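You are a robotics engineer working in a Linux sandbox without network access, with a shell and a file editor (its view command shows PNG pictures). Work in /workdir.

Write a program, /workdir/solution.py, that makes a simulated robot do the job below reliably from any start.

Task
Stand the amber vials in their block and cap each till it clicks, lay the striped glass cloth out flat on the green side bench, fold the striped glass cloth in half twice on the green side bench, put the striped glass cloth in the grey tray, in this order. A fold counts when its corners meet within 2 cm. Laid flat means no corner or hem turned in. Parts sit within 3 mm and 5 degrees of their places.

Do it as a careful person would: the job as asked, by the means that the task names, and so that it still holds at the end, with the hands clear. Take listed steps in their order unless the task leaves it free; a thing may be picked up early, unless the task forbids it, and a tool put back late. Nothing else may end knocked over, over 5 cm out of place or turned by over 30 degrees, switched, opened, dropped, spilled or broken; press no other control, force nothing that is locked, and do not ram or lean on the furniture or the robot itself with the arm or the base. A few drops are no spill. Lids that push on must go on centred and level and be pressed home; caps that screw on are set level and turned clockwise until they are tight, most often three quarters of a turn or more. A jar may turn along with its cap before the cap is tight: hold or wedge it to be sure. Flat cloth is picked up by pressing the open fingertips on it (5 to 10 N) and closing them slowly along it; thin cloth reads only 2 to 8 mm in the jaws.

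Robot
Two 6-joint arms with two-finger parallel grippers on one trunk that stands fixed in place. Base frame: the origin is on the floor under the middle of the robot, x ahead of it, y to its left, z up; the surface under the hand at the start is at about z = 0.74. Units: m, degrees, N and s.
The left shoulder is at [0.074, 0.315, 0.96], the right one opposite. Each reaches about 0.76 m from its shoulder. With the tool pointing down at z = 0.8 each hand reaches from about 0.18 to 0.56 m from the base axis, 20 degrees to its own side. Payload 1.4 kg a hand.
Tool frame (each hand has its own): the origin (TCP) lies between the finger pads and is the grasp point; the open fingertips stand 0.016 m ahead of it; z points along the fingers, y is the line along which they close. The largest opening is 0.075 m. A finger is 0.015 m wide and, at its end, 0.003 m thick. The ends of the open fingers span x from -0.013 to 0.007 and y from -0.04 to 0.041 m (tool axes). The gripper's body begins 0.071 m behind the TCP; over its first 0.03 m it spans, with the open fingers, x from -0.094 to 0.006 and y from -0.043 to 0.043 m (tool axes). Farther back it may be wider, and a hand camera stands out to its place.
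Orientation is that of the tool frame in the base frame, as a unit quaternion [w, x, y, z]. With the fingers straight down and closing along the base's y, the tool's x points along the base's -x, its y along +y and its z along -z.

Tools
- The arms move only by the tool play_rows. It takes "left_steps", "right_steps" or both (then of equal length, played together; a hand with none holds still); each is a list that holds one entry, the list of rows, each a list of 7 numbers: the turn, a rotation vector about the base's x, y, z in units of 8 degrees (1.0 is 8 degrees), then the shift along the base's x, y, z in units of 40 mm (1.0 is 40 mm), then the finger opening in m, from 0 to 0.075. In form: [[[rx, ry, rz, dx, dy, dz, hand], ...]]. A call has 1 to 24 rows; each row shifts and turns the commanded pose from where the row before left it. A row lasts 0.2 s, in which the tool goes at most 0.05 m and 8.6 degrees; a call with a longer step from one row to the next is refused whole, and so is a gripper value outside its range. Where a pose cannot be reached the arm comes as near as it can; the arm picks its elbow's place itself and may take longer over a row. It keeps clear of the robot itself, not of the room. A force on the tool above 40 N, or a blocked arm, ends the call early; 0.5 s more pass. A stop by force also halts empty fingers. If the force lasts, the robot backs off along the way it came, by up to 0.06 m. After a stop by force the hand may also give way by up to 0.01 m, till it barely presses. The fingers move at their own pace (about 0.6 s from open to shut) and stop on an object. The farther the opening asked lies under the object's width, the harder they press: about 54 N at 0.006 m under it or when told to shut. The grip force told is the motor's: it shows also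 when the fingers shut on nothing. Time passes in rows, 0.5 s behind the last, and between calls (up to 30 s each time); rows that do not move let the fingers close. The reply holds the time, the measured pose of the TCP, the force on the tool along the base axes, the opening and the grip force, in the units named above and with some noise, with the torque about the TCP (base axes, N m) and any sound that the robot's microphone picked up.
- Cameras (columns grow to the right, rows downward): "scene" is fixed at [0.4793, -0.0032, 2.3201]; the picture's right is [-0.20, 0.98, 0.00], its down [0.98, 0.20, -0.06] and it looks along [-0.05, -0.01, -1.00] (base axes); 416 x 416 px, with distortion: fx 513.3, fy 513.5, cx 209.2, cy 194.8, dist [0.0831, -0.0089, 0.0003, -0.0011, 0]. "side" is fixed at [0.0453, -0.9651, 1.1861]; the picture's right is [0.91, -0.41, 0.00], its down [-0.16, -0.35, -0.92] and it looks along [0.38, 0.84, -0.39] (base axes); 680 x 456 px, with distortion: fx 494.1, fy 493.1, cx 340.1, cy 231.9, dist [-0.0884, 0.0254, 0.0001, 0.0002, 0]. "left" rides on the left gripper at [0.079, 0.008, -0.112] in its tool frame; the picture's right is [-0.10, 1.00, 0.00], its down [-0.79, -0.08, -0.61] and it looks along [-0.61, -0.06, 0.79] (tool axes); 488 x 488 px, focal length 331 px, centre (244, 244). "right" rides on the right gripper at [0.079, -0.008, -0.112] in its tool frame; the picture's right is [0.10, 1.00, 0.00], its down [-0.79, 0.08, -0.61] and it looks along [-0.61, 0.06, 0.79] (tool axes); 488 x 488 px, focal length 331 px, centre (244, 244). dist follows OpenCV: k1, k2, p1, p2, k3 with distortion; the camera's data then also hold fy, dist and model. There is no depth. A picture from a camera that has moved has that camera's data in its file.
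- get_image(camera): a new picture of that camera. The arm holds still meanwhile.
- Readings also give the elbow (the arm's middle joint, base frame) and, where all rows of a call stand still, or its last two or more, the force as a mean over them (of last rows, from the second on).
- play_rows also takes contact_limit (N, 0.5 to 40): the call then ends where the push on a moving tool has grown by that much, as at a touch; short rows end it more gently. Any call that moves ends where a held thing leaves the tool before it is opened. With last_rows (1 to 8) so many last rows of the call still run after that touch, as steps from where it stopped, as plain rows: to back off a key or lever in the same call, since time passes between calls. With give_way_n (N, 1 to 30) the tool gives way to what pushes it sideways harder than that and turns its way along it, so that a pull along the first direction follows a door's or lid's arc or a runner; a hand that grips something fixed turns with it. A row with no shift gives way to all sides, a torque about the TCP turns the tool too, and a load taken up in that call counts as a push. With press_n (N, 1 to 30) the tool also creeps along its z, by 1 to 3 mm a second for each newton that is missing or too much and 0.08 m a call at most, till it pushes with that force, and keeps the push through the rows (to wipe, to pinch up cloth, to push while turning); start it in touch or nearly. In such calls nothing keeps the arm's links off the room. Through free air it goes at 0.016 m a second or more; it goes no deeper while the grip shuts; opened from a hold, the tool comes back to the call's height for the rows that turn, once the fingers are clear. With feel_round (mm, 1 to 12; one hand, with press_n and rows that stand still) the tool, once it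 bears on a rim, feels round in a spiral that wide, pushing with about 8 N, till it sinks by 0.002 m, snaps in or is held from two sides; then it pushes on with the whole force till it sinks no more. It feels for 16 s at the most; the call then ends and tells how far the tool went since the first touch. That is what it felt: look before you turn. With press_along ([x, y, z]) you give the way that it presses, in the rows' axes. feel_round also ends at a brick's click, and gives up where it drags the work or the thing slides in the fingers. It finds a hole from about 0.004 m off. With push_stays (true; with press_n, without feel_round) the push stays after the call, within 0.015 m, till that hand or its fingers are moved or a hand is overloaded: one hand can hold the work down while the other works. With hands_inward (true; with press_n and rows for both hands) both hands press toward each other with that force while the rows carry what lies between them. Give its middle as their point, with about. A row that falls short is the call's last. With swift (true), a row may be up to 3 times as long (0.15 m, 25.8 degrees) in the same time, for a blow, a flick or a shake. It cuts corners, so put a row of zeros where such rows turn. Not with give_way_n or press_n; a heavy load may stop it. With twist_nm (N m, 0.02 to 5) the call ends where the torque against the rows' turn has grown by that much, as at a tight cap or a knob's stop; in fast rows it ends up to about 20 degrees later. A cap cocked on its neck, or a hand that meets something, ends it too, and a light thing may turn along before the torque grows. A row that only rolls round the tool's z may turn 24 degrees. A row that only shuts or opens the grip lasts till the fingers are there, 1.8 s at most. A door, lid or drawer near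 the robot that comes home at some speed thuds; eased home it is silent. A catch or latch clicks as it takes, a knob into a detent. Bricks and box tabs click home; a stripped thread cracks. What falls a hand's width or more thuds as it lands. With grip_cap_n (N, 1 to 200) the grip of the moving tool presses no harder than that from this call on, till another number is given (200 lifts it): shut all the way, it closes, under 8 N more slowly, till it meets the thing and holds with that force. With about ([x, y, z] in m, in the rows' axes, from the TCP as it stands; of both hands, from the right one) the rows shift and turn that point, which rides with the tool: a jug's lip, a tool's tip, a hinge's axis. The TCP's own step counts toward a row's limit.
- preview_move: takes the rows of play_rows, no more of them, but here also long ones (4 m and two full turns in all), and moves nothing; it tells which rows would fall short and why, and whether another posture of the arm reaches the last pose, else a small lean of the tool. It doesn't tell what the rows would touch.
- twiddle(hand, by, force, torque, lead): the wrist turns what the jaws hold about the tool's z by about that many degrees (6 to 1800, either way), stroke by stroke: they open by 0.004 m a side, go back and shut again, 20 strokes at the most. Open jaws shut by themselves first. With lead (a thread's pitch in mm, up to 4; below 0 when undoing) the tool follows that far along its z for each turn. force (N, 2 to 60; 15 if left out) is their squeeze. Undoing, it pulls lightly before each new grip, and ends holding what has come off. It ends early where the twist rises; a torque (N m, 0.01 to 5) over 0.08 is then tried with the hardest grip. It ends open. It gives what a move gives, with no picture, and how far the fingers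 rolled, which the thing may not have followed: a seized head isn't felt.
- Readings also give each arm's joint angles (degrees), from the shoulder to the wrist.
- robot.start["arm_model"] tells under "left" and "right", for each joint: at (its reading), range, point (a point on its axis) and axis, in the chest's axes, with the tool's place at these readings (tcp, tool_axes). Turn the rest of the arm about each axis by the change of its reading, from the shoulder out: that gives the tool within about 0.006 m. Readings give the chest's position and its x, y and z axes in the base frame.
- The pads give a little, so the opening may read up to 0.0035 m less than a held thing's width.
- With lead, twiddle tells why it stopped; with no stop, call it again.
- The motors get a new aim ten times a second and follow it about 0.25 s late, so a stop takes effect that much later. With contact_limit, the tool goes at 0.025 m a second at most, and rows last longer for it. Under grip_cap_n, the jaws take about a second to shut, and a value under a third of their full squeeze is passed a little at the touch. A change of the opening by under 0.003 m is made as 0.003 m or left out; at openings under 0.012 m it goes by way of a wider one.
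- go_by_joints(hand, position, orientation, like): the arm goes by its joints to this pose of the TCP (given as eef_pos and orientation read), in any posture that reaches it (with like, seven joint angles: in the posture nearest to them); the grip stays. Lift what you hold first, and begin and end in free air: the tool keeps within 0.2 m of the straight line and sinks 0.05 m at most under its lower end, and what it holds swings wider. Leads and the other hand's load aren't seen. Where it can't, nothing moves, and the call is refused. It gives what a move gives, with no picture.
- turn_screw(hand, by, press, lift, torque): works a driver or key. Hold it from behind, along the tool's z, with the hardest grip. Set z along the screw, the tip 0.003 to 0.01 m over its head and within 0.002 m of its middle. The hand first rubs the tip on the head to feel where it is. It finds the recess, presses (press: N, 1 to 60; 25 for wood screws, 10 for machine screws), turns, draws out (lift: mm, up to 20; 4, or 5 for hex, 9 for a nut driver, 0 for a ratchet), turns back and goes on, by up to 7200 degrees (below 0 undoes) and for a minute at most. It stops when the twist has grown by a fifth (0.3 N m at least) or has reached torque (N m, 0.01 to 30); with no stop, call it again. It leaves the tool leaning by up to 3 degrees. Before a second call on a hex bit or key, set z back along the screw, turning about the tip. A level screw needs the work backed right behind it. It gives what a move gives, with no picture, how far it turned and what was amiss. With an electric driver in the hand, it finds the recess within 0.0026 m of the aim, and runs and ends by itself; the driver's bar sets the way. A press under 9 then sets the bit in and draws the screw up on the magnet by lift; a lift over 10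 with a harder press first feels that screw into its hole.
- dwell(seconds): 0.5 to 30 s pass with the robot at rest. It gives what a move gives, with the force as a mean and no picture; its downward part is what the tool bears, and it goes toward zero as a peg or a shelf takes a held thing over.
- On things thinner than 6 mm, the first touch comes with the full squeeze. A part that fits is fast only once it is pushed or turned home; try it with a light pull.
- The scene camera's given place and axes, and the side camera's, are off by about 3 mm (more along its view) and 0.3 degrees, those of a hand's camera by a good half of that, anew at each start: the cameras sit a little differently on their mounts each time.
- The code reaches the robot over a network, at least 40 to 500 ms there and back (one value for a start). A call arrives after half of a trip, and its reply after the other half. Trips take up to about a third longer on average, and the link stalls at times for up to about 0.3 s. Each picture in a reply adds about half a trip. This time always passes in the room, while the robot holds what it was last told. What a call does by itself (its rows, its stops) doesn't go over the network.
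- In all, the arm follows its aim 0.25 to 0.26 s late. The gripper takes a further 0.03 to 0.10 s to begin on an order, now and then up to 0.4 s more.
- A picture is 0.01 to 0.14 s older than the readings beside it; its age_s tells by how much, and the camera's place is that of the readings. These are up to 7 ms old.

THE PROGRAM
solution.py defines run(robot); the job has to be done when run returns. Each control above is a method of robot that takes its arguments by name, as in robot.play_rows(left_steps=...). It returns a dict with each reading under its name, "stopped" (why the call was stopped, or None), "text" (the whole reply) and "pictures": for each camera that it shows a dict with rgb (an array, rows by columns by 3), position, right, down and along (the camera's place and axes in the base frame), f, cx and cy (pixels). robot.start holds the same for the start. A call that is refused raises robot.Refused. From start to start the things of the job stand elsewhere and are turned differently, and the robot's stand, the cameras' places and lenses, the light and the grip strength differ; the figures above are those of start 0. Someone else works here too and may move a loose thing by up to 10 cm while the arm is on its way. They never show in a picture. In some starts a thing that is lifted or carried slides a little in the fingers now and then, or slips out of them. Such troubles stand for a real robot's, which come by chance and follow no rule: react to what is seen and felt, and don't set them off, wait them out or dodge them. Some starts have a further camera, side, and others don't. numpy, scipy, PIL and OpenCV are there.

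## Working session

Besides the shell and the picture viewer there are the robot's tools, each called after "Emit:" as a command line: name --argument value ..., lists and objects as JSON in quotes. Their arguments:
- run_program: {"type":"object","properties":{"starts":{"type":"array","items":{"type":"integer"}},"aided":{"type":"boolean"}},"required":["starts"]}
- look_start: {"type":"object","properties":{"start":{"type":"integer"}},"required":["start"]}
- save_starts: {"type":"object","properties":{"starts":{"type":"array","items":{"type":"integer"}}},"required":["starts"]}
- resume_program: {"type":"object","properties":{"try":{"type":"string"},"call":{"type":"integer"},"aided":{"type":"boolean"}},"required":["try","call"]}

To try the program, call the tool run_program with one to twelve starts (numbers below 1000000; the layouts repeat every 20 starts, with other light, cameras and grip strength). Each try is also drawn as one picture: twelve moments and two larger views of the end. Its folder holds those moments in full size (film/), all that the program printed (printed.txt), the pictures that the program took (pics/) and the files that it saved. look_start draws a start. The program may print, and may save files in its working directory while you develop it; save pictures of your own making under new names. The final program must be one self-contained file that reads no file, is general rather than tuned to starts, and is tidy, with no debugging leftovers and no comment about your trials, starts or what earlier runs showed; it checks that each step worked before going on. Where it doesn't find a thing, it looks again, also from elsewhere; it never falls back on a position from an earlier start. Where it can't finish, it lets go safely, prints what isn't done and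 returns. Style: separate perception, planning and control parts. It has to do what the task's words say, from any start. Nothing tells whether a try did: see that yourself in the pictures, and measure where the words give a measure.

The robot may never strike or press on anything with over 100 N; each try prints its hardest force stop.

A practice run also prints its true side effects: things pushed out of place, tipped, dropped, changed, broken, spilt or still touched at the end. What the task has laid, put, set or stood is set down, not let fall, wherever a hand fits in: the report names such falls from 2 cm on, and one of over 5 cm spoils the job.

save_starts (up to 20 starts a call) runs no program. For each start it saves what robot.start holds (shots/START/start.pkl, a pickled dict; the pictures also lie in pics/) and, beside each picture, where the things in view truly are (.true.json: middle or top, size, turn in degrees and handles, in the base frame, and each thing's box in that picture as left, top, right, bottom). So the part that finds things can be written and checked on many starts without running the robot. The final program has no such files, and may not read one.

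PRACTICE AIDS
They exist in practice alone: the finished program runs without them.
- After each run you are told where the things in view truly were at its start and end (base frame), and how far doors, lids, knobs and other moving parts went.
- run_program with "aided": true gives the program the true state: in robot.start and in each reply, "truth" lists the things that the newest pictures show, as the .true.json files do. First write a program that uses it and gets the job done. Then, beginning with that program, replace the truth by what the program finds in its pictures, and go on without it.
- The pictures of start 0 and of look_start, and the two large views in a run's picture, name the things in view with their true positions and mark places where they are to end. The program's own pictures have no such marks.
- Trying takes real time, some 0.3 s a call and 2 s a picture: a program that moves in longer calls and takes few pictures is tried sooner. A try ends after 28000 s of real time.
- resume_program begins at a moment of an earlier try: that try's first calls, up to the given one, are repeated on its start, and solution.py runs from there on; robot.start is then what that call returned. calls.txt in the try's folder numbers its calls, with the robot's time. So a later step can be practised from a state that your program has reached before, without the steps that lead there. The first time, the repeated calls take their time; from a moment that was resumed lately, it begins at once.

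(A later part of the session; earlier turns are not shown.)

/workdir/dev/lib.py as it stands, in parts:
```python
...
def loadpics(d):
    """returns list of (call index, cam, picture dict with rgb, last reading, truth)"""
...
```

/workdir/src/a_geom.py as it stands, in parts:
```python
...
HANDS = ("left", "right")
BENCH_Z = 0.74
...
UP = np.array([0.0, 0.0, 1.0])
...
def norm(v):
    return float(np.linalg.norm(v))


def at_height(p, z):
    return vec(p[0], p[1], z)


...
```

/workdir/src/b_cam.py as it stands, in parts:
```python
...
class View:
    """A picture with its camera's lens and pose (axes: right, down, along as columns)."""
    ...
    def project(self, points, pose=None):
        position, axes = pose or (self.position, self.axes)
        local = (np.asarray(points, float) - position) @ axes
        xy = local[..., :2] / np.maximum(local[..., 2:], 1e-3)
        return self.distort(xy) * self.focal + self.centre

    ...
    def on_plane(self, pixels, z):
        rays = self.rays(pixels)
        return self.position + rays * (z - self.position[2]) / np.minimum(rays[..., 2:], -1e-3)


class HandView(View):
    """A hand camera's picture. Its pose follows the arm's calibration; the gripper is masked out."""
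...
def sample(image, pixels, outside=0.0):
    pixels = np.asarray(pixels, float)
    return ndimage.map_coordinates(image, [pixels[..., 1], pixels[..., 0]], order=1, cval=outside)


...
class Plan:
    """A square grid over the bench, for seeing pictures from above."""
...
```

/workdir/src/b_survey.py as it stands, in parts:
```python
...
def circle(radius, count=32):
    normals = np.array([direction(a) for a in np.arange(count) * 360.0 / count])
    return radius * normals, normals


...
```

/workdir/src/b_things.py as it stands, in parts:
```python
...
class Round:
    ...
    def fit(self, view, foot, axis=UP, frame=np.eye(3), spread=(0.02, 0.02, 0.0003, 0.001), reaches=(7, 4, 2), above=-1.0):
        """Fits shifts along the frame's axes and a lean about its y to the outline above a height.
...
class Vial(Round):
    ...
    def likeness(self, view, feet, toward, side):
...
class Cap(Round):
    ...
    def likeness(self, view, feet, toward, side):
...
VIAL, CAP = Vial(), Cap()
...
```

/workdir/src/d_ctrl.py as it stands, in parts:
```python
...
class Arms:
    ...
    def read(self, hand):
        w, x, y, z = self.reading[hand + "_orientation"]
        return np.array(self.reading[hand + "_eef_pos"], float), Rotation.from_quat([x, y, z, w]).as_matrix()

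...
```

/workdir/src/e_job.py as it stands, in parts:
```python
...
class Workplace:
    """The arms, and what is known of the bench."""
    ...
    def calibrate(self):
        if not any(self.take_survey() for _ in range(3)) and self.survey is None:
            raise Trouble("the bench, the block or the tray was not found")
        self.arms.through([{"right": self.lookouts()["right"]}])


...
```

```bash
cd /workdir; for s in 100 109 111 113; do echo == $s; grep -E "survey|TROUBLE|take|aside" runs/013_start$s/note.txt | cut -c1-170 | head -24; done
```

```text
== 100
survey [0.94 1.   0.98 0.93 0.99 0.98 0.88 0.97 0.93 0.97] [0.4406 0.3803 0.0004] [ 0.471  -0.4074 -0.0642] 0.24088304699748456 [-0.72  0.71]
take vial [0.2891 0.1985 0.74  ] tilt 5 heading -23
take vial [0.5132 0.4204 0.74  ] tilt 0 heading -15
take vial [0.595  0.5065 0.74  ] tilt 25 heading 21
aside [0.3031 0.5518 0.74  ] 46.000000000000014
take vial [0.3031 0.5518 0.74  ] tilt 0 heading 46
TROUBLE the vial is not where it was 0.0751
take vial [0.3064 0.5551 0.74  ] tilt 0 heading 45
take vial [0.6649 0.4735 0.74  ] tilt 40 heading 16
TROUBLE the vial is not where it was 0.0751
take vial [0.6663 0.476  0.74  ] tilt 40 heading 16
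TROUBLE the vial is not where it was 0.0751
take vial [0.6668 0.476  0.74  ] tilt 40 heading 16
TROUBLE the vial is not where it was 0.0751
take vial [0.6657 0.476  0.74  ] tilt 40 heading 16
TROUBLE the vial is not where it was 0.0751
take vial [0.6666 0.4758 0.74  ] tilt 40 heading 16
TROUBLE the vial is not where it was 0.0751
take vial [0.666  0.4761 0.74  ] tilt 40 heading 16
TROUBLE the vial is not where it was 0.0751
take vial [0.6665 0.4759 0.74  ] tilt 40 heading 16
TROUBLE the vial is not where it was 0.0751
take vial [0.6663 0.476  0.74  ] tilt 40 heading 16
TROUBLE the vial is not where it was 0.0751
== 109
survey [0.96 0.98 0.98 0.93 0.99 1.   0.89 0.9  0.91 0.97] [ 0.3912  0.2309 -0.0028] [ 0.5064 -0.5444 -0.071 ] 0.19228462287699805 [-0.84  0.56]
take vial [0.2444 0.225  0.74  ] tilt 5 heading -22
take vial [0.408  0.3722 0.74  ] tilt 0 heading 11
take vial [0.524  0.3955 0.74  ] tilt 0 heading 11
take vial [0.6362 0.0298 0.74  ] tilt 40 heading -25
TROUBLE the vial is not where it was 0.0746
TROUBLE no vial was found 0.0746
TROUBLE no vial was found 0.0746
TROUBLE no vial was found 0.0746
TROUBLE no vial was found 0.0746
TROUBLE no vial was found 0.0746
TROUBLE no vial was found 0.0746
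TROUBLE no vial was found 0.0746
TROUBLE no vial was found 0.0746
TROUBLE no vial was found 0.0746
TROUBLE no vial was found 0.0746
take vial [0.635  0.0314 0.74  ] tilt 35 heading -25
TROUBLE the vial is not where it was 0.0746
TROUBLE no vial was found 0.0746
take cap [0.2927 0.2158 0.74  ] tilt 5 heading -19
take cap [0.3322 0.4513 0.74  ] tilt 5 heading 29
take cap [0.4914 0.166  0.74  ] tilt 5 heading -17
== 111
survey [0.95 1.   0.96 0.95 1.   0.98 0.91 0.95 0.93 0.97] [0.4399 0.2814 0.0035] [ 0.4601 -0.4424 -0.3688] 0.2402477859034228 [-0.79  0.65]
take vial [0.3336 0.2295 0.74  ] tilt 5 heading -14
take vial [0.5399 0.3747 0.74  ] tilt 5 heading 8
take vial [0.619  0.3529 0.7399] tilt 25 heading 5
TROUBLE the vial is not where it was 0.0746
take vial [0.6201 0.3527 0.74  ] tilt 25 heading 5
aside [0.3031 0.5517 0.74  ] 46.000000000000014
take vial [0.3031 0.5517 0.74  ] tilt 0 heading 46
TROUBLE the vial is not where it was 0.0749
take vial [0.3031 0.5521 0.74  ] tilt 0 heading 46
TROUBLE the vial is not where it was 0.0749
take vial [0.303  0.5549 0.74  ] tilt 0 heading 46
take vial [0.6932 0.4265 0.74  ] tilt 40 heading 11
TROUBLE the vial is not where it was 0.0749
take vial [0.6904 0.4305 0.74  ] tilt 40 heading 11
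TROUBLE the vial is not where it was 0.0749
take vial [0.6881 0.4307 0.74  ] tilt 40 heading 11
TROUBLE the vial is not where it was 0.0749
take vial [0.6934 0.4312 0.74  ] tilt 45 heading 11
TROUBLE the vial is not where it was 0.0749
take vial [0.6932 0.4315 0.74  ] tilt 45 heading 11
TROUBLE the vial is not where it was 0.0749
take vial [0.6944 0.4316 0.74  ] tilt 45 heading 11
TROUBLE the vial is not where it was 0.0749
== 113
survey [0.94 0.96 0.96 0.76 0.99 0.97 0.98 1.   0.95 0.97] [0.4904 0.1298 0.0034] [ 0.6219 -0.6048 -0.3694] 0.2901051504242722 [-0.97  0.46]
take vial [0.43   0.2738 0.74  ] tilt 5 heading -4
take vial [ 0.3491 -0.1012  0.74  ] tilt 10 heading -54
take vial [0.552  0.1934 0.74  ] tilt 10 heading -12
TROUBLE the vial is not where it was 0.0749
take vial [0.5528 0.1932 0.74  ] tilt 10 heading -12
take vial [0.6447 0.0445 0.74  ] tilt 40 heading -23
TROUBLE the vial is not where it was 0.0749
TROUBLE no vial was found 0.0749
take vial [0.6451 0.0412 0.7399] tilt 40 heading -23
TROUBLE the vial is not where it was 0.0749
TROUBLE no vial was found 0.0749
take vial [0.644  0.0425 0.74  ] tilt 40 heading -23
TROUBLE the vial is not where it was 0.0749
TROUBLE no vial was found 0.0749
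take vial [0.6445 0.0425 0.74  ] tilt 40 heading -23
TROUBLE the vial is not where it was 0.0749
TROUBLE no vial was found 0.0749
take vial [0.6454 0.0407 0.7399] tilt 40 heading -23
TROUBLE the vial is not where it was 0.0749
TROUBLE no vial was found 0.0749
take vial [0.6449 0.0416 0.7399] tilt 40 heading -23
TROUBLE the vial is not where it was 0.0749
take vial [0.6442 0.0414 0.7399] tilt 40 heading -23
```

```bash
cd /workdir && cut -c1-170 runs/013_start110/note.txt | head -70; ls runs/013_start110; grep -h TROUBLE runs/013_start10[14678]/note.txt runs/013_start11[89]/note.txt
```

```text
survey [0.99 0.76 1.   0.98 1.   0.99 0.93 0.97 0.99 0.99] [0.3924 0.6288 0.0003] [ 0.52   -0.1509 -0.4468] 0.19120124592176385 [-0.45  0.96]
take vial [0.2819 0.8035 0.74  ] tilt 20 heading 66
  low [ 1.2051  1.5699 -0.0019] [0.673  0.6006 0.3929] 0.94 [('amber v', [-2, -3], [0.74, 0.792], 0)]
  held [-1.157  -0.1665 -0.0714] lean 0.4 1.00
  block [-0.7507 -0.2772  0.6903] 0.93
  miss [ 1.3268  0.0974 59.4135]
  held [ 0.0207 -0.0172  0.0294] lean -0.0 0.91
  block [-0.9371  1.3388  3.8625] 0.94
  miss [-0.3276 -1.5875 23.0809]
  held [-0.0198  0.0189  0.066 ] lean 0.0 0.94
  block [ 0.7865  0.7728 -2.3099] 0.98
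  miss [ 2.9768  2.7562 25.9657]
  held [-0.0207 -0.0214  0.0067] lean -0.0 0.91
  block [-0.6654 -1.205   1.9629] 0.94
  miss [ 1.1177  1.2286 23.3773]
  down 13.2
   #47 t=74.5 play_rows {'the left tool went since the first touch': [-0.0024, -0.0063, -0.0032]}
  IN 11.3
  held [-0.0802 -0.0315  0.0858] lean 0.1 1.00
  block [-0.0419  0.2625 -2.86  ] 0.97
  miss [-0.6378 -6.0206 57.1374]
  held [ 0.0791 -0.025   0.0108] lean 0.1 0.91
  block [ 0.3289  1.0499 -2.9251] 0.96
  miss [-1.5539 -2.858  21.1545]
  held [-0.0385  0.0345  0.0063] lean -0.1 0.94
  block [ 0.0714 -2.297  -0.4235] 0.89
  miss [ 2.1798  3.2497 25.7787]
  held [ 0.0146 -0.0215 -0.014 ] lean 0.0 0.91
  block [ 0.8698 -0.1554 -0.3997] 0.96
  miss [-1.5377 -0.571  23.0945]
  down 13.2
   #65 t=108.7 play_rows {'the left tool went since the first touch': [0.0005, 0.0012, 0.0002]}
  IN 10.7
  held [-0.0442 -0.0502  0.0678] lean 0.3 1.00
  block [ 0.2914  0.3901 -2.8023] 0.93
  miss [ 5.6621  9.4698 60.3495]
  held [0.0707 0.026  0.037 ] lean 0.1 0.91
  block [-0.2971  1.0407  4.0902] 0.99
  miss [-0.1209 -1.0235 22.2807]
  down 12.3
   #76 t=137.2 play_rows {'the left tool went since the first touch': [0.0007, 0.0013, 0.0003]}
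  IN 11.0
aside [0.2848 0.0319 0.74  ] -50.0
  held [ 0.0222 -0.0655  0.2432] lean 0.3 0.97
TROUBLE the vial did not go in 0.0317
take vial [0.2848 0.0319 0.74  ] tilt 5 heading -50
TROUBLE the vial is not where it was 0.0749
take vial [0.5459 0.5974 0.74  ] tilt 25 heading 31
  low [ 0.6999  2.1087 -0.1003] [-0.1279  2.7497 -2.0657] 0.98 [('amber v', [0, -1], [0.74, 0.792], 0)]
aside [0.2848 0.0319 0.74  ] -50.0
  held [-2.9104 -0.2698  0.8486] lean 2.7 0.73
take vial [0.2848 0.0319 0.74  ] tilt 5 heading -50
TROUBLE the vial is not where it was 0.0749
take vial [0.4408 0.7667 0.74  ] tilt 35 heading 50
  low [-0.5258  1.2839 -0.0598] [-1.168   2.6138 -0.6458] 0.98 [('amber v', [-1, -3], [0.74, 0.792], 0)]
aside [0.2848 0.0319 0.74  ] -50.0
  held [-1.3455 -0.3026 -0.0713] lean 0.7 0.97
take vial [0.2848 0.0319 0.74  ] tilt 5 heading -50
TROUBLE the vial is not where it was 0.0749
take vial [0.5654 0.7366 0.7399] tilt 50 heading 40
  low [ 2.6615 -1.5018 -0.0313] [ 1.8835  1.344  -1.3525] 0.92 [('amber v', [-4, 0], [0.74, 0.792], 0)]
aside [0.2848 0.0319 0.74  ] -50.0
  held [-4.8879 -0.3534  2.6228] lean -6.5 0.82
take vial [0.2848 0.0319 0.74  ] tilt 5 heading -50
TROUBLE the vial is not where it was 0.0746
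TROUBLE no vial was found 0.0746
TROUBLE no vial was found 0.0746
TROUBLE no vial was found 0.0746
TROUBLE no vial was found 0.0746
TROUBLE no vial was found 0.0746
calls.txt
d037_up.png
d039_up.png
d043_up.png
d045_up.png
d051_up.png
d055_up.png
d059_up.png
d063_up.png
d069_up.png
d073_up.png
d085_trouble.png
d087_gone.png
d088_trouble.png
d131_gone.png
d132_trouble.png
d178_gone.png
d179_trouble.png
d225_gone.png
d226_trouble.png
d242_trouble.png
d256_trouble.png
d272_trouble.png
d288_trouble.png
d304_trouble.png
d320_trouble.png
d336_trouble.png
d350_trouble.png
d354_inspectcap.png
d354_inspectvial.png
d358_inspectcap.png
d358_inspectvial.png
film
film.png
log.pkl
note.txt
pics
printed.txt
solution.py
TROUBLE the fingers did not get round the vial 0.0409
TROUBLE the fingers did not get round the cap 0.0437
TROUBLE the cap is not where it was 0.0749
TROUBLE the cap has moved 0.0749
TROUBLE the cap is not where it was 0.0749
TROUBLE the fingers did not get round the cap 0.0445
TROUBLE the cap is not where it was 0.0745
TROUBLE the fingers did not get round the vial 0.041
```

```bash
cd /workdir && cat dev/mo.py; ls runs/013_start100/*gone* runs/013_start109/*gone* runs/013_start111/*gone* runs/013_start113/*gone* | head -40; python3 dev/mo.py dev/m0.png 4 400 $(ls runs/013_start100/*gone* | head -2) $(ls runs/013_start109/*gone* | head -1) $(ls runs/013_start111/*gone* | head -4) $(ls runs/013_start113/*gone* | head -2) runs/013_start110/d087_gone.png runs/013_start110/d045_up.png runs/013_start110/d073_up.png
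```

```text
import sys,cv2,numpy as np
# usage: mo.py out cols size files...
out,cols,size=sys.argv[1],int(sys.argv[2]),int(sys.argv[3])
ims=[]
for f in sys.argv[4:]:
    im=cv2.imread(f); s=size/max(im.shape[:2]); im=cv2.resize(im,None,fx=s,fy=s,interpolation=cv2.INTER_CUBIC if s>1 else cv2.INTER_AREA)
    c=np.zeros((size,size,3),np.uint8); c[:im.shape[0],:im.shape[1]]=im[:size,:size]
    p=f.split('/'); cv2.putText(c,(p[1] if len(p)>2 else '')+' '+p[-1][:-4],(4,14),0,0.45,(0,255,255),1); ims.append(c)
while len(ims)%cols: ims.append(np.zeros((size,size,3),np.uint8))
cv2.imwrite(out,np.vstack([np.hstack(ims[i:i+cols]) for i in range(0,len(ims),cols)]))
runs/013_start100/d081_gone.png
runs/013_start100/d119_gone.png
runs/013_start100/d125_gone.png
runs/013_start100/d131_gone.png
runs/013_start100/d137_gone.png
runs/013_start100/d143_gone.png
runs/013_start100/d149_gone.png
runs/013_start100/d155_gone.png
runs/013_start100/d161_gone.png
runs/013_start100/d167_gone.png
runs/013_start100/d173_gone.png
runs/013_start100/d179_gone.png
runs/013_start109/d119_gone.png
runs/013_start109/d291_gone.png
runs/013_start111/d066_gone.png
runs/013_start111/d087_gone.png
runs/013_start111/d093_gone.png
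runs/013_start111/d126_gone.png
runs/013_start111/d132_gone.png
runs/013_start111/d138_gone.png
runs/013_start111/d144_gone.png
runs/013_start111/d150_gone.png
runs/013_start111/d156_gone.png
runs/013_start111/d162_gone.png
runs/013_start111/d168_gone.png
runs/013_start111/d174_gone.png
runs/013_start113/d089_gone.png
runs/013_start113/d124_gone.png
runs/013_start113/d146_gone.png
runs/013_start113/d166_gone.png
runs/013_start113/d186_gone.png
runs/013_start113/d208_gone.png
runs/013_start113/d230_gone.png
runs/013_start113/d238_gone.png
```

View /workdir/dev/m0.png

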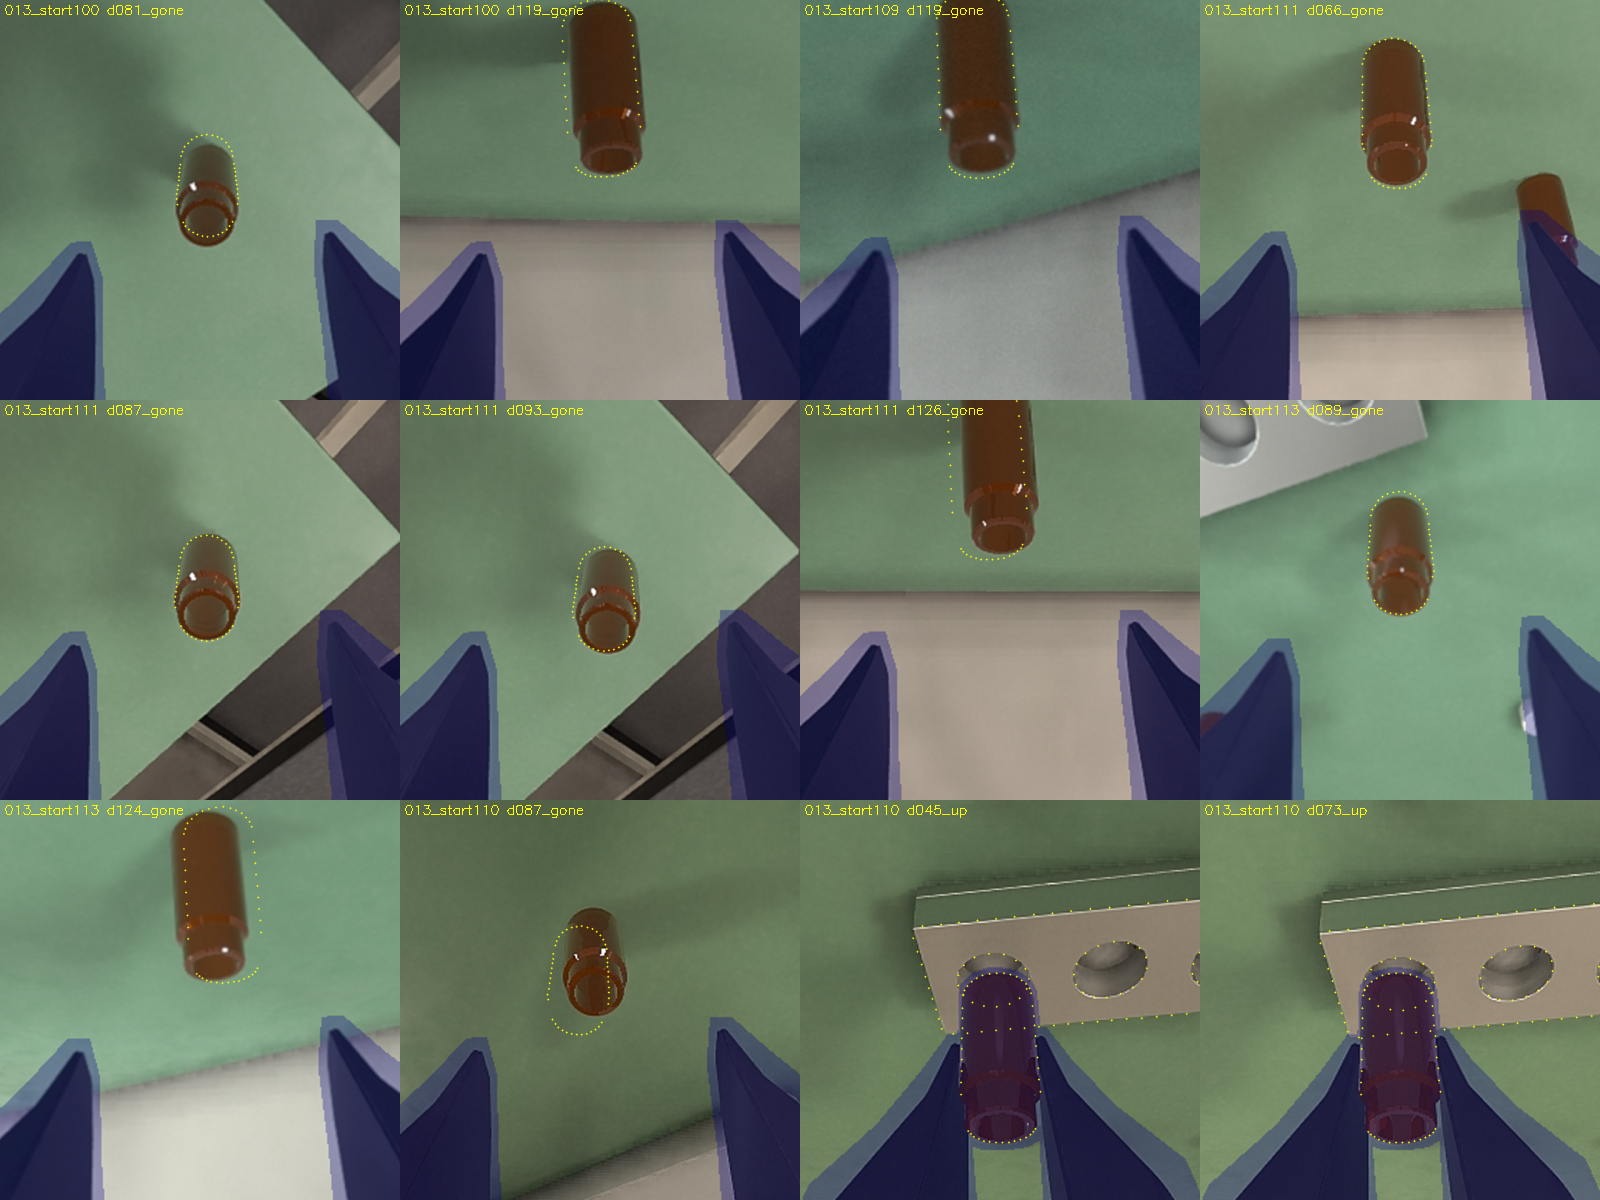

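```bash
cd /workdir && ls runs/013_start100/pics | head -8; head -12 runs/013_start100/calls.txt; cat dev/ld.py dev/lib.py; python3 - <<'E'
import pickle
L=pickle.load(open('runs/013_start110/log.pkl','rb'))
for i in range(44,50):
    n,k,r=L[i]; print(i,n,{a:b for a,b in k.items() if 'steps' not in a}, r.get('left_eef_pos'), r.get('left_force'), r.get('left_joint angles'), r.get('stopped'))
print(L[47][2]['text'])
E
```

```text
000_left.json
000_left.png
000_right.json
000_right.png
000_scene.json
000_scene.png
000_side.json
000_side.png
1 2.7 s play_rows
2 2.9 s get_image
3 3.2 s get_image
4 3.5 s get_image
5 3.8 s get_image
6 6.7 s play_rows
7 6.9 s get_image
8 7.2 s get_image
9 9.0 s play_rows
10 9.2 s get_image
11 9.5 s get_image
12 11.7 s play_rows
exec(open('/workdir/dev/lib.py').read())
for _f in sorted(glob.glob('/workdir/src/[ab]_*.py')): exec(compile(open(_f).read(),_f,'exec'))
import time
def truth_of(layout):
    T=[]
    for c in ['scene','side','left','right']: T+=json.load(open(f'/workdir/shots/{layout%20}/pics/000_{c}.true.json'))['things']
    g=lambda n:[t for t in T if n in t['name']]
    u=lambda n:np.array(sorted({tuple(t['centre'][:2]) for t in g(n)}))
    tr=g('tray')[0]
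    return dict(block=np.array(g('block')[0]['centre'][:2]),tray=np.r_[tr.get('top',tr.get('centre'))[:2],np.radians(tr['yaw']+90)],vials=u('amber'),caps=u('snap cap'))
def dots(im,px,col,r=1):
    for q in px: cv2.circle(im,tuple(int(round(a)) for a in np.clip(q,-99,1999)),r,col,-1)
import pickle, glob, json, os, sys
import numpy as np, cv2
np.set_printoptions(precision=3, suppress=True, linewidth=180)
def loadpics(d):
    """returns list of (call index, cam, picture dict with rgb, last reading, truth)"""
    L=pickle.load(open(d+'/log.pkl','rb'))
    files={c:sorted(glob.glob(f'{d}/pics/*_{c}.png'),key=lambda f:int(os.path.basename(f).split('_')[0])) for c in ['scene','left','right','side']}
    cnt={c:0 for c in files}; out=[]; last=L[0][2]
    for i,(n,k,r) in enumerate(L):
        if 'left_eef_pos' in r: last=r
        for c,p in r.get('pictures',{}).items():
            p=dict(p); f=files[c][cnt[c]] if cnt[c]<len(files[c]) else None; cnt[c]+=1
            if 'rgb' not in p:
                if f is None: continue
                p['rgb']=cv2.imread(f)[:,:,::-1].copy()
            p['file']=f
            out.append((i,c,p,last,r.get('truth')))
    return L,out
def grid(ims,cols,size=None):
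    if size: ims=[cv2.resize(i,(size,int(size*i.shape[0]/i.shape[1])),interpolation=cv2.INTER_AREA if size<i.shape[1] else cv2.INTER_CUBIC) for i in ims]
    h=max(i.shape[0] for i in ims); w=max(i.shape[1] for i in ims)
    ims=[cv2.copyMakeBorder(i,0,h-i.shape[0],0,w-i.shape[1],0) for i in ims]
    while len(ims)%cols: ims.append(ims[0]*0)
    return np.vstack([np.hstack(ims[i:i+cols]) for i in range(0,len(ims),cols)])
44 play_rows {} [0.3871, 0.5682, 0.8102] [0.8, 1.2, 0.9] [-40.9, 35.4, 0.0, 97.5, 32.1, 76.9, -38.1] None
45 get_image {'camera': 'left'} None None None None
46 play_rows {} [0.3885, 0.5683, 0.7991] [-1.2, 0.0, 6.8] [-40.7, 36.5, 0.0, 98.4, 29.7, 77.1, -38.1] None
47 play_rows {'press_n': 6, 'press_along': [0, 0, -1], 'feel_round': 5} [0.3863, 0.5614, 0.795] [-0.7, -0.4, 6.5] [-39.9, 32.0, 0.0, 108.4, 18.3, 77.8, -37.6] None
48 play_rows {} [0.387, 0.5619, 0.7959] [-1.0, -1.5, 2.3] [-39.9, 31.9, 0.0, 108.3, 18.2, 77.8, -37.6] None
49 play_rows {} [0.3854, 0.5602, 0.8088] [0.4, -0.6, -0.5] [-40.0, 30.5, 0.0, 106.8, 22.1, 77.6, -37.6] None
t: 74.5
left_eef_pos: [0.3863, 0.5614, 0.795]
left_orientation: [0.209, 0.0, 0.977, 0.034]
left_force: [-0.7, -0.4, 6.5]
left_mean force: [0.08, 0.18, 6.52]
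left_ft_torque: [0.07, 0.03, -0.01]
left_opening: 0.0238
left_gripper_force: 52.7
left_joint angles: [-39.9, 32.0, 0.0, 108.4, 18.3, 77.8, -37.6]
left_elbow: [0.1831, 0.403, 1.1841]
right_eef_pos: [0.2165, -0.4584, 1.0006]
right_orientation: [0.049, 0.414, 0.909, -0.008]
right_force: [-0.4, 0.2, -0.5]
right_mean force: [-0.25, 0.41, -0.28]
right_ft_torque: [0.02, 0.02, 0.03]
right_opening: 0.0749
right_gripper_force: 0.0
right_joint angles: [-46.7, -6.2, 0.0, 105.0, 75.6, 88.8, 2.3]
right_elbow: [0.054, -0.2941, 1.2222]
left joints allow a turn about the tool's z of: [80.0, -160.0]
the left tool went since the first touch: [-0.0024, -0.0063, -0.0032]
chest position: [-0.0003, -0.0001, 0.9599]
chest axes: [[1.0, 0.0, 0.0001], [0.0, 1.0, 0.0001], [-0.0001, -0.0001, 1.0]]
```

```bash
cd /workdir && for s in 100 101 104 106 107 108 109 110 111 113 118 119; do echo -n "$s: "; grep -E "^take|  down|  IN|pressed|TROUBLE|first touch" runs/013_start$s/note.txt | awk '/^take/{k=substr($2,1,1); for(i=1;i<=NF;i++) if($i=="tilt") t=$(i+1); pend=k t} /down/{printf " |%s d%s", pend,$2} /first touch/{printf " F"} /IN/{printf " i%s",$2} /pressed/{printf " p%d%s",$2,substr($3,1,1)} END{print ""}'; done; grep -h "held" runs/013_start*/note.txt | tr -d '[]' | awk '{m=sqrt($2*$2+$4*$4); if (m>2.5 || $6>4 || $6<-4 || $7<0.7) print}' | head -40
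```

```text
100:  |v5 d9.4 i-1.5 |v0 d10.3 i-0.7 |v0 d10.4 F i-2.4 |c5 d7.5 F i0.7 p20T |c15 d5.1 i-0.1 p12T |c5 d7.3 F i0.6 p20T
101:  |v5 d9.3 i-3.3 |v5 d9.7 F i-1.3 |v0 d8.9 i-2.5 |v0 d10.6 i-1.5 |c5 d3.6 i-0.7 p16T |c5 d3.2 i-0.2 p12T |c5 d7.2 F i-0.3 p16T |c10 d4.3 i0.9 p16T
104:  |v5 d9.5 i-2.0 |v0 d8.6 i-1.8 |v0 d9.2 i-2.4 |v15 d9.6 i-1.7 |c5 d6.2 i0.0 p16T |c10 d0.9 i-0.4 p16T |c5 d3.7 i-0.6 p16T |c5 d3.9 i-1.5 p16T
106:  |v5 d10.7 F i-4.9 |v0 d11.6 i-1.4 |v0 d11.7 i-2.8 |v0 d9.4 i-1.8 |c5 d3.6 i-0.7 p16T |c5 d8.4 F i0.9 p20T |c20 d3.7 i0.5 p16T |c5 d3.5 i0.2 p12T
107:  |v5 d8.7 i-1.7 |v0 d8.0 i-0.4 |v20 d10.4 i-1.6 |v20 d9.5 i-1.7 |c5 d3.1 i0.2 p16T |c5 d2.4 i-0.2 p16T |c5 d4.2 i-0.1 p16T |c5 d3.7 i0.3 p12T
108:  |v5 d10.0 i-2.0 |v0 d12.9 F i-2.4 |v0 d9.8 i-1.6 |v0 d10.9 F i-1.9 |c5 d2.9 i-0.6 p16T |c5 d8.3 F i0.6 p20T |c15 d6.5 F i0.3 p20T |c5 d7.0 F i-0.2 p20T
109:  |v5 d7.8 i-3.2 |v0 d10.9 F i8.8 |v0 d12.5 F i9.8 |v0 d8.6 i-2.2 |v0 d8.2 i-1.8 |c5 d0.1 i-1.7 p16T |c5 d0.7 i-0.9 p16T |c5 d7.9 F i0.9 p20T
110:  |v20 d13.2 F i11.3 |v20 d13.2 F i10.7 |v20 d12.3 F i11.0
111:  |v5 d9.0 i-1.5 |v5 d8.0 i-1.1 |v0 d9.8 i-2.2 |c5 d3.0 i-0.1 p16T |c5 d1.1 i-1.2 p16T |c5 d3.1 i-0.2 p16T
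113:  |v5 d13.0 F i8.1 |v5 d9.5 i-0.4 |v10 d8.1 i-3.4 |v10 d12.6 F i-1.8 |c10 d3.6 i0.5 p12T |c5 d7.9 F i0.0 p20T |c5 d6.6 F i7.3 |c5 d0.8 i-1.6 p16T
118:  |v5 d10.7 i-2.3 |v0 d10.1 i-1.7 |v0 d9.4 i-1.6 |v5 d11.8 i-0.8 |c5 d4.0 i-0.9 p16T |c5 d3.9 i-0.2 p16T |c5 d2.8 i-0.5 p16T |c20 d7.1 F i1.8 p16T
119:  |v5 d9.7 F i11.5 |v5 d9.6 F i-1.1 |v0 d9.8 i-1.1 |v15 d10.1 i-2.6 |v0 d9.6 i-1.6 |c5 d3.5 i-0.1 p16T |c5 d2.9 i-1.0 p16T |c10 d1.4 i-0.1 p16T |c5 d6.5 F i-0.2 p20T
   #114 t=149.7 play_rows {'stopped': 'stopped in row 2 (left hand): it sank and bears again, or is held from two sides; the commanded pose is now the measured one', 'the left tool went since the first touch': 0.0014, -0.0012, -0.0117}
   #203 t=247.3 play_rows {'stopped': 'stopped in row 2 (left hand): it sank and bears again, or is held from two sides; the commanded pose is now the measured one', 'the left tool went since the first touch': -0.001, -0.0003, -0.0072}
   #61 t=76.4 play_rows {'stopped': 'stopped in row 2 (left hand): it sank and bears again, or is held from two sides; the commanded pose is now the measured one', 'the left tool went since the first touch': 0.0003, 0.0004, -0.0115}
   #210 t=272.2 play_rows {'stopped': 'stopped in row 2 (left hand): it sank and bears again, or is held from two sides; the commanded pose is now the measured one', 'the left tool went since the first touch': -0.0014, 0.001, -0.0085}
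  held  2.5527 -0.0762  0.4258 lean 0.7 0.96
  held -1.9677 -0.2611  4.0194 lean 3.2 0.87
   #44 t=68.8 play_rows {'stopped': 'stopped in row 2 (left hand): it sank and bears again, or is held from two sides; the commanded pose is now the measured one', 'the left tool went since the first touch': 0.0015, 0.0003, -0.016}
  held -2.8441 -0.1368  0.0546 lean 0.6 1.00
  held -2.5519 -0.1388 -0.1663 lean -0.0 0.91
   #180 t=280.4 play_rows {'stopped': 'stopped in row 2 (left hand): it sank and bears again, or is held from two sides; the commanded pose is now the measured one', 'the left tool went since the first touch': -0.0001, 0.0011, -0.0083}
  held -2.566  -0.0437 -0.1027 lean -0.4 0.89
  held -2.6946 -0.2504 -0.0361 lean 0.5 1.00
   #82 t=120.1 play_rows {'stopped': 'stopped in row 2 (left hand): it sank and bears again, or is held from two sides; the commanded pose is now the measured one', 'the left tool went since the first touch': 0.0018, -0.0016, -0.0157}
   #155 t=240.5 play_rows {'stopped': 'stopped in row 2 (left hand): it sank and bears again, or is held from two sides; the commanded pose is now the measured one', 'the left tool went since the first touch': -0.0012, 0.0008, -0.0115}
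   #219 t=336.6 play_rows {'stopped': 'stopped in row 2 (left hand): it sank and bears again, or is held from two sides; the commanded pose is now the measured one', 'the left tool went since the first touch': -0.0024, 0.0, -0.0084}
   #248 t=381.6 play_rows {'stopped': 'stopped in row 2 (left hand): it sank and bears again, or is held from two sides; the commanded pose is now the measured one', 'the left tool went since the first touch': -0.001, -0.0007, -0.0068}
   #289 t=444.2 play_rows {'stopped': 'stopped in row 2 (left hand): it sank and bears again, or is held from two sides; the commanded pose is now the measured one', 'the left tool went since the first touch': 0.0001, -0.0001, -0.0076}
  held -2.8012 -0.1165 -0.0245 lean -0.6 0.93
  held 0.0164 0.0505 0.0336 lean -0.1 0.68
  held -1.179  -0.03    1.7494 lean -1.6 0.67
   #432 t=602.4 play_rows {'stopped': 'stopped in row 2 (left hand): it sank and bears again, or is held from two sides; the commanded pose is now the measured one', 'the left tool went since the first touch': -0.0037, -0.0005, -0.0079}
  held -2.9104 -0.2698  0.8486 lean 2.7 0.73
  held -4.8879 -0.3534  2.6228 lean -6.5 0.82
  held -2.2824  0.012   1.0678 lean -1.0 0.94
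  held -2.7209 -0.0873  0.1067 lean -1.3 1.00
   #119 t=161.5 play_rows {'stopped': 'stopped in row 2 (left hand): it sank and bears again, or is held from two sides; the commanded pose is now the measured one', 'the left tool went since the first touch': 0.003, -0.0019, -0.0155}
   #307 t=375.6 play_rows {'stopped': 'stopped in row 2 (left hand): it sank and bears again, or is held from two sides; the commanded pose is now the measured one', 'the left tool went since the first touch': -0.0003, -0.0004, -0.0085}
   #54 t=77.3 play_rows {'stopped': 'stopped in row 2 (left hand): it sank and bears again, or is held from two sides; the commanded pose is now the measured one', 'the left tool went since the first touch': 0.0006, 0.0, -0.0114}
```

```bash
cd /workdir && cat > dev/rp.py <<'E'
# replay helpers: W,R = replayed(rundir) gives a calibrated Workplace; R.view(n) gives the picture of call n
exec(open('/workdir/dev/lib.py').read())
for _f in sorted(glob.glob('/workdir/src/[a-e]_*.py')): exec(compile(open(_f).read(),_f,'exec'))
import time
QUIET=[True]
def note(*a):
    if not QUIET[0]: print(*a)
def dbg(*a,**k): pass
def truth_near(p): return ''
class Fake:
    class Refused(Exception): pass
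    def __init__(s,d):
        s.d=d; s.L,P=loadpics(d); s.n=0; s.last={}; s.truths={}
        for i,c,p,last,t in P: s.L[i][2]['pictures'][c]=p; s.last[i]=last; s.truths[i]=t
        s.start=s.L[0][2]
    def __getattr__(s,name):
        def f(**k):
            s.n+=1; assert s.L[s.n][0]==name,(s.n,name,s.L[s.n][0]); return s.L[s.n][2]
        return f
    def view(s,n,models,**o):
        (c,p),=s.L[n][2]['pictures'].items()
        return HandView(p,models[c],s.last[n][c+'_opening'],**o) if c in HANDS else View(p)
    def views(s,models,cams=HANDS,first=1,**o):
        for n in range(first,len(s.L)):
            if s.L[n][0]=='get_image' and s.L[n][1]['camera'] in cams: yield n,s.view(n,models,**o)
def replayed(d,fresh=False):
    R=Fake(d); f=d+'/W.pkl'
    W=Workplace(R)
    if os.path.exists(f) and not fresh:
        W.arms.robot=None; st=pickle.load(open(f,'rb')); W.__dict__.update(st); W.arms.robot=R
    else:
        W.calibrate(); W.arms.robot=None; pickle.dump(W.__dict__,open(f,'wb')); W.arms.robot=R
    return W,R
def dots(im,px,col,r=1):
    for q in px: cv2.circle(im,tuple(int(round(a)) for a in np.clip(q,-99,1999)),r,col,-1)
E
cat > dev/t_f.py <<'E'
exec(open('/workdir/dev/rp.py').read())
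for d,ns in [('100',[81,119]),('109',[119]),('111',[66,87,126]),('113',[89,124]),('110',[87])]:
    W,R=replayed('runs/013_start'+d)
    for n in ns:
        v=R.view(n,W.models,border=4); T=[t for t in R.truths[n] if 'amber' in t['name']]
        c=v.on_plane([240,130],.76); t=min(T,key=lambda t:norm(np.array(t['centre'])-c)); f=at_height(t['centre'],.74)
        plan=Plan(f[:2]-.03,f[:2]+.03,.003); feet=np.dstack([plan.xy,np.full(plan.xy.shape[:2],BENCH_Z)])
        tw=(v.position-feet)*(1,1,0); tw/=np.linalg.norm(tw,axis=-1,keepdims=True)
        sc=VIAL.likeness(v,feet,tw,np.cross(UP,tw)); i=np.unravel_index(sc.argmax(),sc.shape)
        foot,_,share=VIAL.fit(v,feet[i],reaches=(5,3,2)); f2,_,s2=VIAL.fit(v,feet[i],reaches=(10,6,3,2)); f3,_,s3=VIAL.fit(v,feet[i],spread=(0.02,0.02,0.002,0.001),reaches=(10,6,3,2))
        px=v.project(f+np.array([[0,0,z] for z in (.01,.02,.03,.04)]))
        print(d,n,'score %.2f'%sc.max(),(feet[i]-f)[:2]*1e3,'share %.2f %.2f %.2f'%(share,s2,s3),(f2-f)*1e3,(f3-f)*1e3,'red',sample(v.red,px),'amber',sample(v.amber,px),'light',sample(v.light,px)-v.bench_light)
E
time python3 dev/t_f.py
```

```text
100 81 score 0.82 [6. 6.] share 0.21 0.73 0.73 [ 0.654 -0.501 -0.012] [ 0.785 -0.396 -0.379] red [0.151 0.304 0.261 0.226] amber [0.27  0.319 0.337 0.318] light [-0.642 -0.661 -0.72  -0.694]
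100 119 score 1.00 [-6.  0.] share 0.60 0.48 1.00 [ 0.571  0.765 -0.048] [ 3.593  1.546 -3.212] red [0.456 0.432 0.436 0.439] amber [0.506 0.512 0.543 0.503] light [-0.969 -0.974 -0.983 -0.965]
109 119 score 1.00 [-3.  0.] share 0.40 0.27 0.94 [ 2.372 -1.451 -0.041] [ 4.374 -2.527 -2.638] red [0.467 0.438 0.44  0.436] amber [0.583 0.591 0.575 0.593] light [-0.843 -0.857 -0.847 -0.833]
111 66 score 1.00 [-9.  3.] share 0.62 0.67 0.88 [-2.789  2.704 -0.095] [-0.232  2.647 -3.021] red [0.424 0.433 0.435 0.44 ] amber [0.489 0.496 0.522 0.307] light [-0.851 -0.877 -0.879 -0.647]
111 87 score 0.88 [-3.  3.] share 0.71 0.71 0.71 [-2.353 -1.509  0.001] [-2.361 -1.516  0.021] red [0.417 0.216 0.374 0.25 ] amber [0.385 0.29  0.513 0.344] light [-0.627 -0.57  -0.719 -0.625]
111 126 score 1.00 [-9.  0.] share 0.44 0.52 0.92 [-2.464  2.628 -0.041] [ 0.947  3.244 -3.847] red [0.456 0.456 0.606 0.537] amber [0.541 0.556 0.801 0.698] light [-0.891 -0.903 -0.924 -1.04 ]
113 89 score 1.00 [ 0. -3.] share 0.60 0.58 0.79 [-1.397 -1.596 -0.065] [-0.197 -1.883 -2.619] red [0.324 0.466 0.357 0.451] amber [0.36  0.419 0.396 0.554] light [-0.728 -0.642 -0.787 -0.871]
113 124 score 1.00 [-9. -0.] share 0.46 0.44 0.96 [-1.931 -4.236 -0.03 ] [ 1.282 -5.584 -3.728] red [0.416 0.409 0.442 0.401] amber [0.519 0.518 0.569 0.491] light [-0.855 -0.858 -0.867 -0.823]
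110 87 score 0.97 [-3. -0.] share 0.67 0.69 0.71 [-1.321  0.571 -0.021] [-1.103  0.264 -0.699] red [0.388 0.386 0.525 0.409] amber [0.419 0.386 0.775 0.554] light [-0.684 -0.69  -0.821 -0.807]
real	0m28.844s
user	0m28.224s
sys	0m0.885s
```

```bash
cd /workdir && for s in 100 101 104 106 109 113 119; do grep -h "inspect" runs/013_start$s/note.txt | sed 's/array//g; s/np.float64//g; s/  */ /g' | cut -c1-200; done; grep -h -B3 "did not get round" runs/013_start1*/note.txt | cut -c1-160; grep -h -B1 -A2 "has moved" runs/013_start1*/note.txt | cut -c1-160
```

```text
inspect cap [(([0.6, 0.3, 0.5]), (0.22)), (([ 0.7, -0.5, 1.5]), (0.22)), (([ 0.6, -0.5, 0.8]), (0.19)), (([-0. , -1. , -1.6]), (0.0))]
inspect vial [(([ 0. , 0.4, -0.8]), (0.88)), (([ 0. , -0.3, -0.1]), (0.92)), (([-0.2, -0.2, -0.8]), (0.92)), (([-0.3, 0.3, -0.2]), (0.2))]
inspect cap [(([-0.1, 0.4, -0.1]), (0.97)), (([0.1, 0.6, 0.3]), (1.0)), (([-0.1, 0.6, 0.4]), (0.94)), (([-0.3, -0.1, -0.8]), (0.0))]
inspect vial [(([ 0.2, 0.1, -0. ]), (0.08)), (([0., 0., 0.]), (0.0)), (([0., 0., 0.]), (0.0)), (([-0.2, 0.2, -0.1]), (0.24))]
inspect cap [(([0.5, 0.1, 0.5]), (0.17)), (([ 0.4, -0.4, 0.7]), (0.25)), (([ 0.7, -0.2, 1. ]), (0.25)), (([0.5, 0.4, 1.1]), (0.22))]
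inspect vial [(([-0.3, 0.2, -1. ]), (0.92)), (([-0.3, -0.4, -0.8]), (0.88)), (([-0.2, 0.5, -0.5]), (0.92)), (([ 0. , 0. , -0.2]), (0.84))]
inspect cap [(([-0.1, -0.3, 0.7]), (0.92)), (([-0.2, -0.5, 0.4]), (1.0)), (([-0.4, 0.9, 0. ]), (0.97)), (([0.2, 0.2, 1. ]), (0.75))]
inspect vial [(([ 0.1, 0.1, -0. ]), (0.04)), (([1.9, 0.3, 4.8]), (0.28)), (([ 1.7, -0.5, 4.4]), (0.28)), (([-0.1, 0.3, 0. ]), (0.04))]
inspect cap [(([ 0.4, -0.2, 0.8]), (0.14)), (([ 0.6, -0.3, 1.1]), (0.19)), (([ 1.1, -0.6, 1.7]), (0.25)), (([0.4, 0.6, 1.2]), (0.08))]
inspect vial [(([-0. , 0.4, -1. ]), (0.84)), (([ 0.2, 0.6, -0.4]), (0.88)), (([ 0.3, -0.3, 0.1]), (0.88)), (([-0.2, 0.2, -0.6]), (0.88))]
inspect cap [(([0.1, 0.6, 0. ]), (0.83)), (([0.5, 0.7, 1.1]), (1.0)), (([0.2, 0. , 1. ]), (0.97)), (([-0.1, -0. , 0.4]), (0.78))]
inspect vial [(([ 0.7, -1.6, 4.6]), (0.32)), (([0., 0., 0.]), (0.0)), (([0., 0., 0.]), (0.0)), (([ 0.1, -0.1, 0. ]), (0.04))]
inspect cap [(([ 0.3, -0.4, 1.1]), (0.22)), (([ 0.7, -0.6, 1.5]), (0.28)), (([ 0.5, -0.5, 0.7]), (0.19)), (([0.7, 0.2, 1.7]), (0.19))]
inspect vial [(([ 0.1, 0.4, -0.6]), (0.8)), (([ 0. , -0. , -0.2]), (0.84)), (([-0.3, -0.5, -1.1]), (0.88)), (([ 0.3, -0.3, -0. ]), (0.76))]
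inspect cap [(([0.4, 0.5, 0.7]), (0.86)), (([-0.2, 0.1, 0.1]), (1.0)), (([ 0.4, -0.7, 1.1]), (1.0)), (([ 0.4, -0.1, 1.2]), (0.78))]
inspect vial [(([ 0.1, 0.3, -0. ]), (0.04)), (([0., 0., 0.]), (0.0)), (([0., 0., 0.]), (0.0)), (([-0.1, 0. , 0. ]), (0.08))]
inspect cap [(([0.4, 0.3, 0.3]), (0.22)), (([ 0.4, -0. , 0.7]), (0.19)), (([0.9, 0.1, 1.5]), (0.22)), (([-0.3, 0.3, 0. ]), (0.03))]
inspect vial [(([-0.1, 0.7, -1.6]), (0.76)), (([-0.2, 0.9, -1.3]), (0.84)), (([ 0.2, -0.2, -0.4]), (0.88)), (([-0.9, 0.3, -1.7]), (0.24))]
inspect cap [(([-0.2, 0.9, -0.3]), (0.83)), (([0. , 0.9, 0.2]), (1.0)), (([-0.4, 0.9, 0.3]), (0.83)), (([-0.1, 0. , 0. ]), (0.06))]
inspect vial [(([ 0.3, -1.6, 4. ]), (0.4)), (([ 1.3, -1.3, 4.6]), (0.32)), (([ 1.7, -0.8, 4.5]), (0.28)), (([-0. , 0.1, 0.1]), (0.16))]
inspect cap [(([ 0.2, -0.4, 0.7]), (0.22)), (([0.9, 0.1, 1.5]), (0.28)), (([ 0.5, -0.3, 0.8]), (0.17)), (([ 0.1, -0.2, 0. ]), (0.03))]
inspect vial [(([-0.2, 0. , -0.8]), (0.84)), (([ 0.1, 0.4, -0.3]), (0.88)), (([-0.2, 0.3, -0.9]), (0.92)), (([-0.5, 0.1, -1.1]), (0.16))]
inspect cap [(([0.5, 0.9, 0.5]), (0.86)), (([0.2, 0.4, 0.9]), (0.94)), (([-0.2, 0.1, 0.2]), (0.89)), (([-0., 0., 0.]), (0.03))]
inspect vial [(([ 0.7, -1.6, 4.8]), (0.4)), (([0., 0., 0.]), (0.0)), (([0., 0., 0.]), (0.0)), (([-0.7, 0. , -1.5]), (0.2))]
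inspect cap [(([1.4, 0.1, 2.4]), (0.09)), (([0.6, 0.1, 1. ]), (0.19)), (([ 0.5, -0.5, 0.7]), (0.17)), (([ 0.4, -0.1, 0.4]), (0.19))]
inspect vial [(([-0.4, -0.3, -0.6]), (0.88)), (([-0.1, 0.5, -0.6]), (0.84)), (([-0.3, -0. , -0.8]), (0.84)), (([-0.5, 0. , -1.2]), (0.84))]
inspect cap [(([-0.4, -0.4, 0.1]), (0.92)), (([-0.2, 0.6, -0.5]), (1.0)), (([0.1, 0.3, 0.3]), (1.0)), (([-0.1, 0.2, 0.1]), (0.94))]
inspect vial [(([-0.3, -0.4, -0. ]), (0.08)), (([ 1.4, -0.8, 4.1]), (0.28)), (([0., 0., 0.]), (0.0)), (([0., 0., 0.]), (0.0))]
  held [-0.4556 -0.1098  0.1936] lean -0.1 0.88
take vial [0.3043 0.0089 0.74  ] tilt 0 heading -49
  low [ 0.0982  0.4352 -0.0096] [ 0.5587 -0.3541 -0.0428] 0.54 [('amber v', [2, 0], [0.74, 0.792], 0)]
TROUBLE the fingers did not get round the vial 0.0409
--
  pressed 16.0 True -3.3600926796908404 [ 0.8  1.3 20.4]
take cap [0.6307 0.4302 0.74  ] tilt 25 heading 12
  low [ 4.6862 -1.5419  0.0108] [0. 0. 0.] 0.00 []
TROUBLE the fingers did not get round the cap 0.0437
--
  pressed 16.0 True -3.9546741996183687 [-0.4  0.4 17. ]
take cap [0.3494 0.3551 0.74  ] tilt 5 heading 10
  low [ 0.0669  0.9103 -0.    ] [0. 0. 0.] 0.00 []
TROUBLE the fingers did not get round the cap 0.0445
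--
  IN -1.1
take vial [0.4998 0.1414 0.7399] tilt 0 heading -19
  low [ 0.7307 -0.495   0.0214] [ 1.4055  1.5436 -0.6035] 0.54 [('amber v', [-1, 1], [0.74, 0.793], 2)]
TROUBLE the fingers did not get round the vial 0.041
take cap [0.3029 0.5517 0.74  ] tilt 5 heading 46
TROUBLE the cap has moved 0.0749
take cap [0.3146 0.5637 0.74  ] tilt 5 heading 45
  low [-0.1863  0.4077  0.0061] [-0.1373 -0.5318  0.7133] 0.97 [('white s', [0, -1], [0.74, 0.753], 0)]
```

```bash
cd /workdir && ls runs/013_start1*/*_low.png runs/013_start10[14678]/*gone* runs/013_start11[89]/*gone*;  python3 dev/mo.py dev/m0.png 4 400 $(ls runs/013_start1*/*_low.png runs/013_start10[14678]/*gone* runs/013_start11[89]/*gone*) $(ls runs/013_start101/*inspectcap* | tail -1)
```

```text
runs/013_start101/d082_low.png
runs/013_start104/d202_low.png
runs/013_start104/d205_gone.png
runs/013_start108/d230_gone.png
runs/013_start118/d136_low.png
runs/013_start118/d139_gone.png
runs/013_start119/d061_low.png
```

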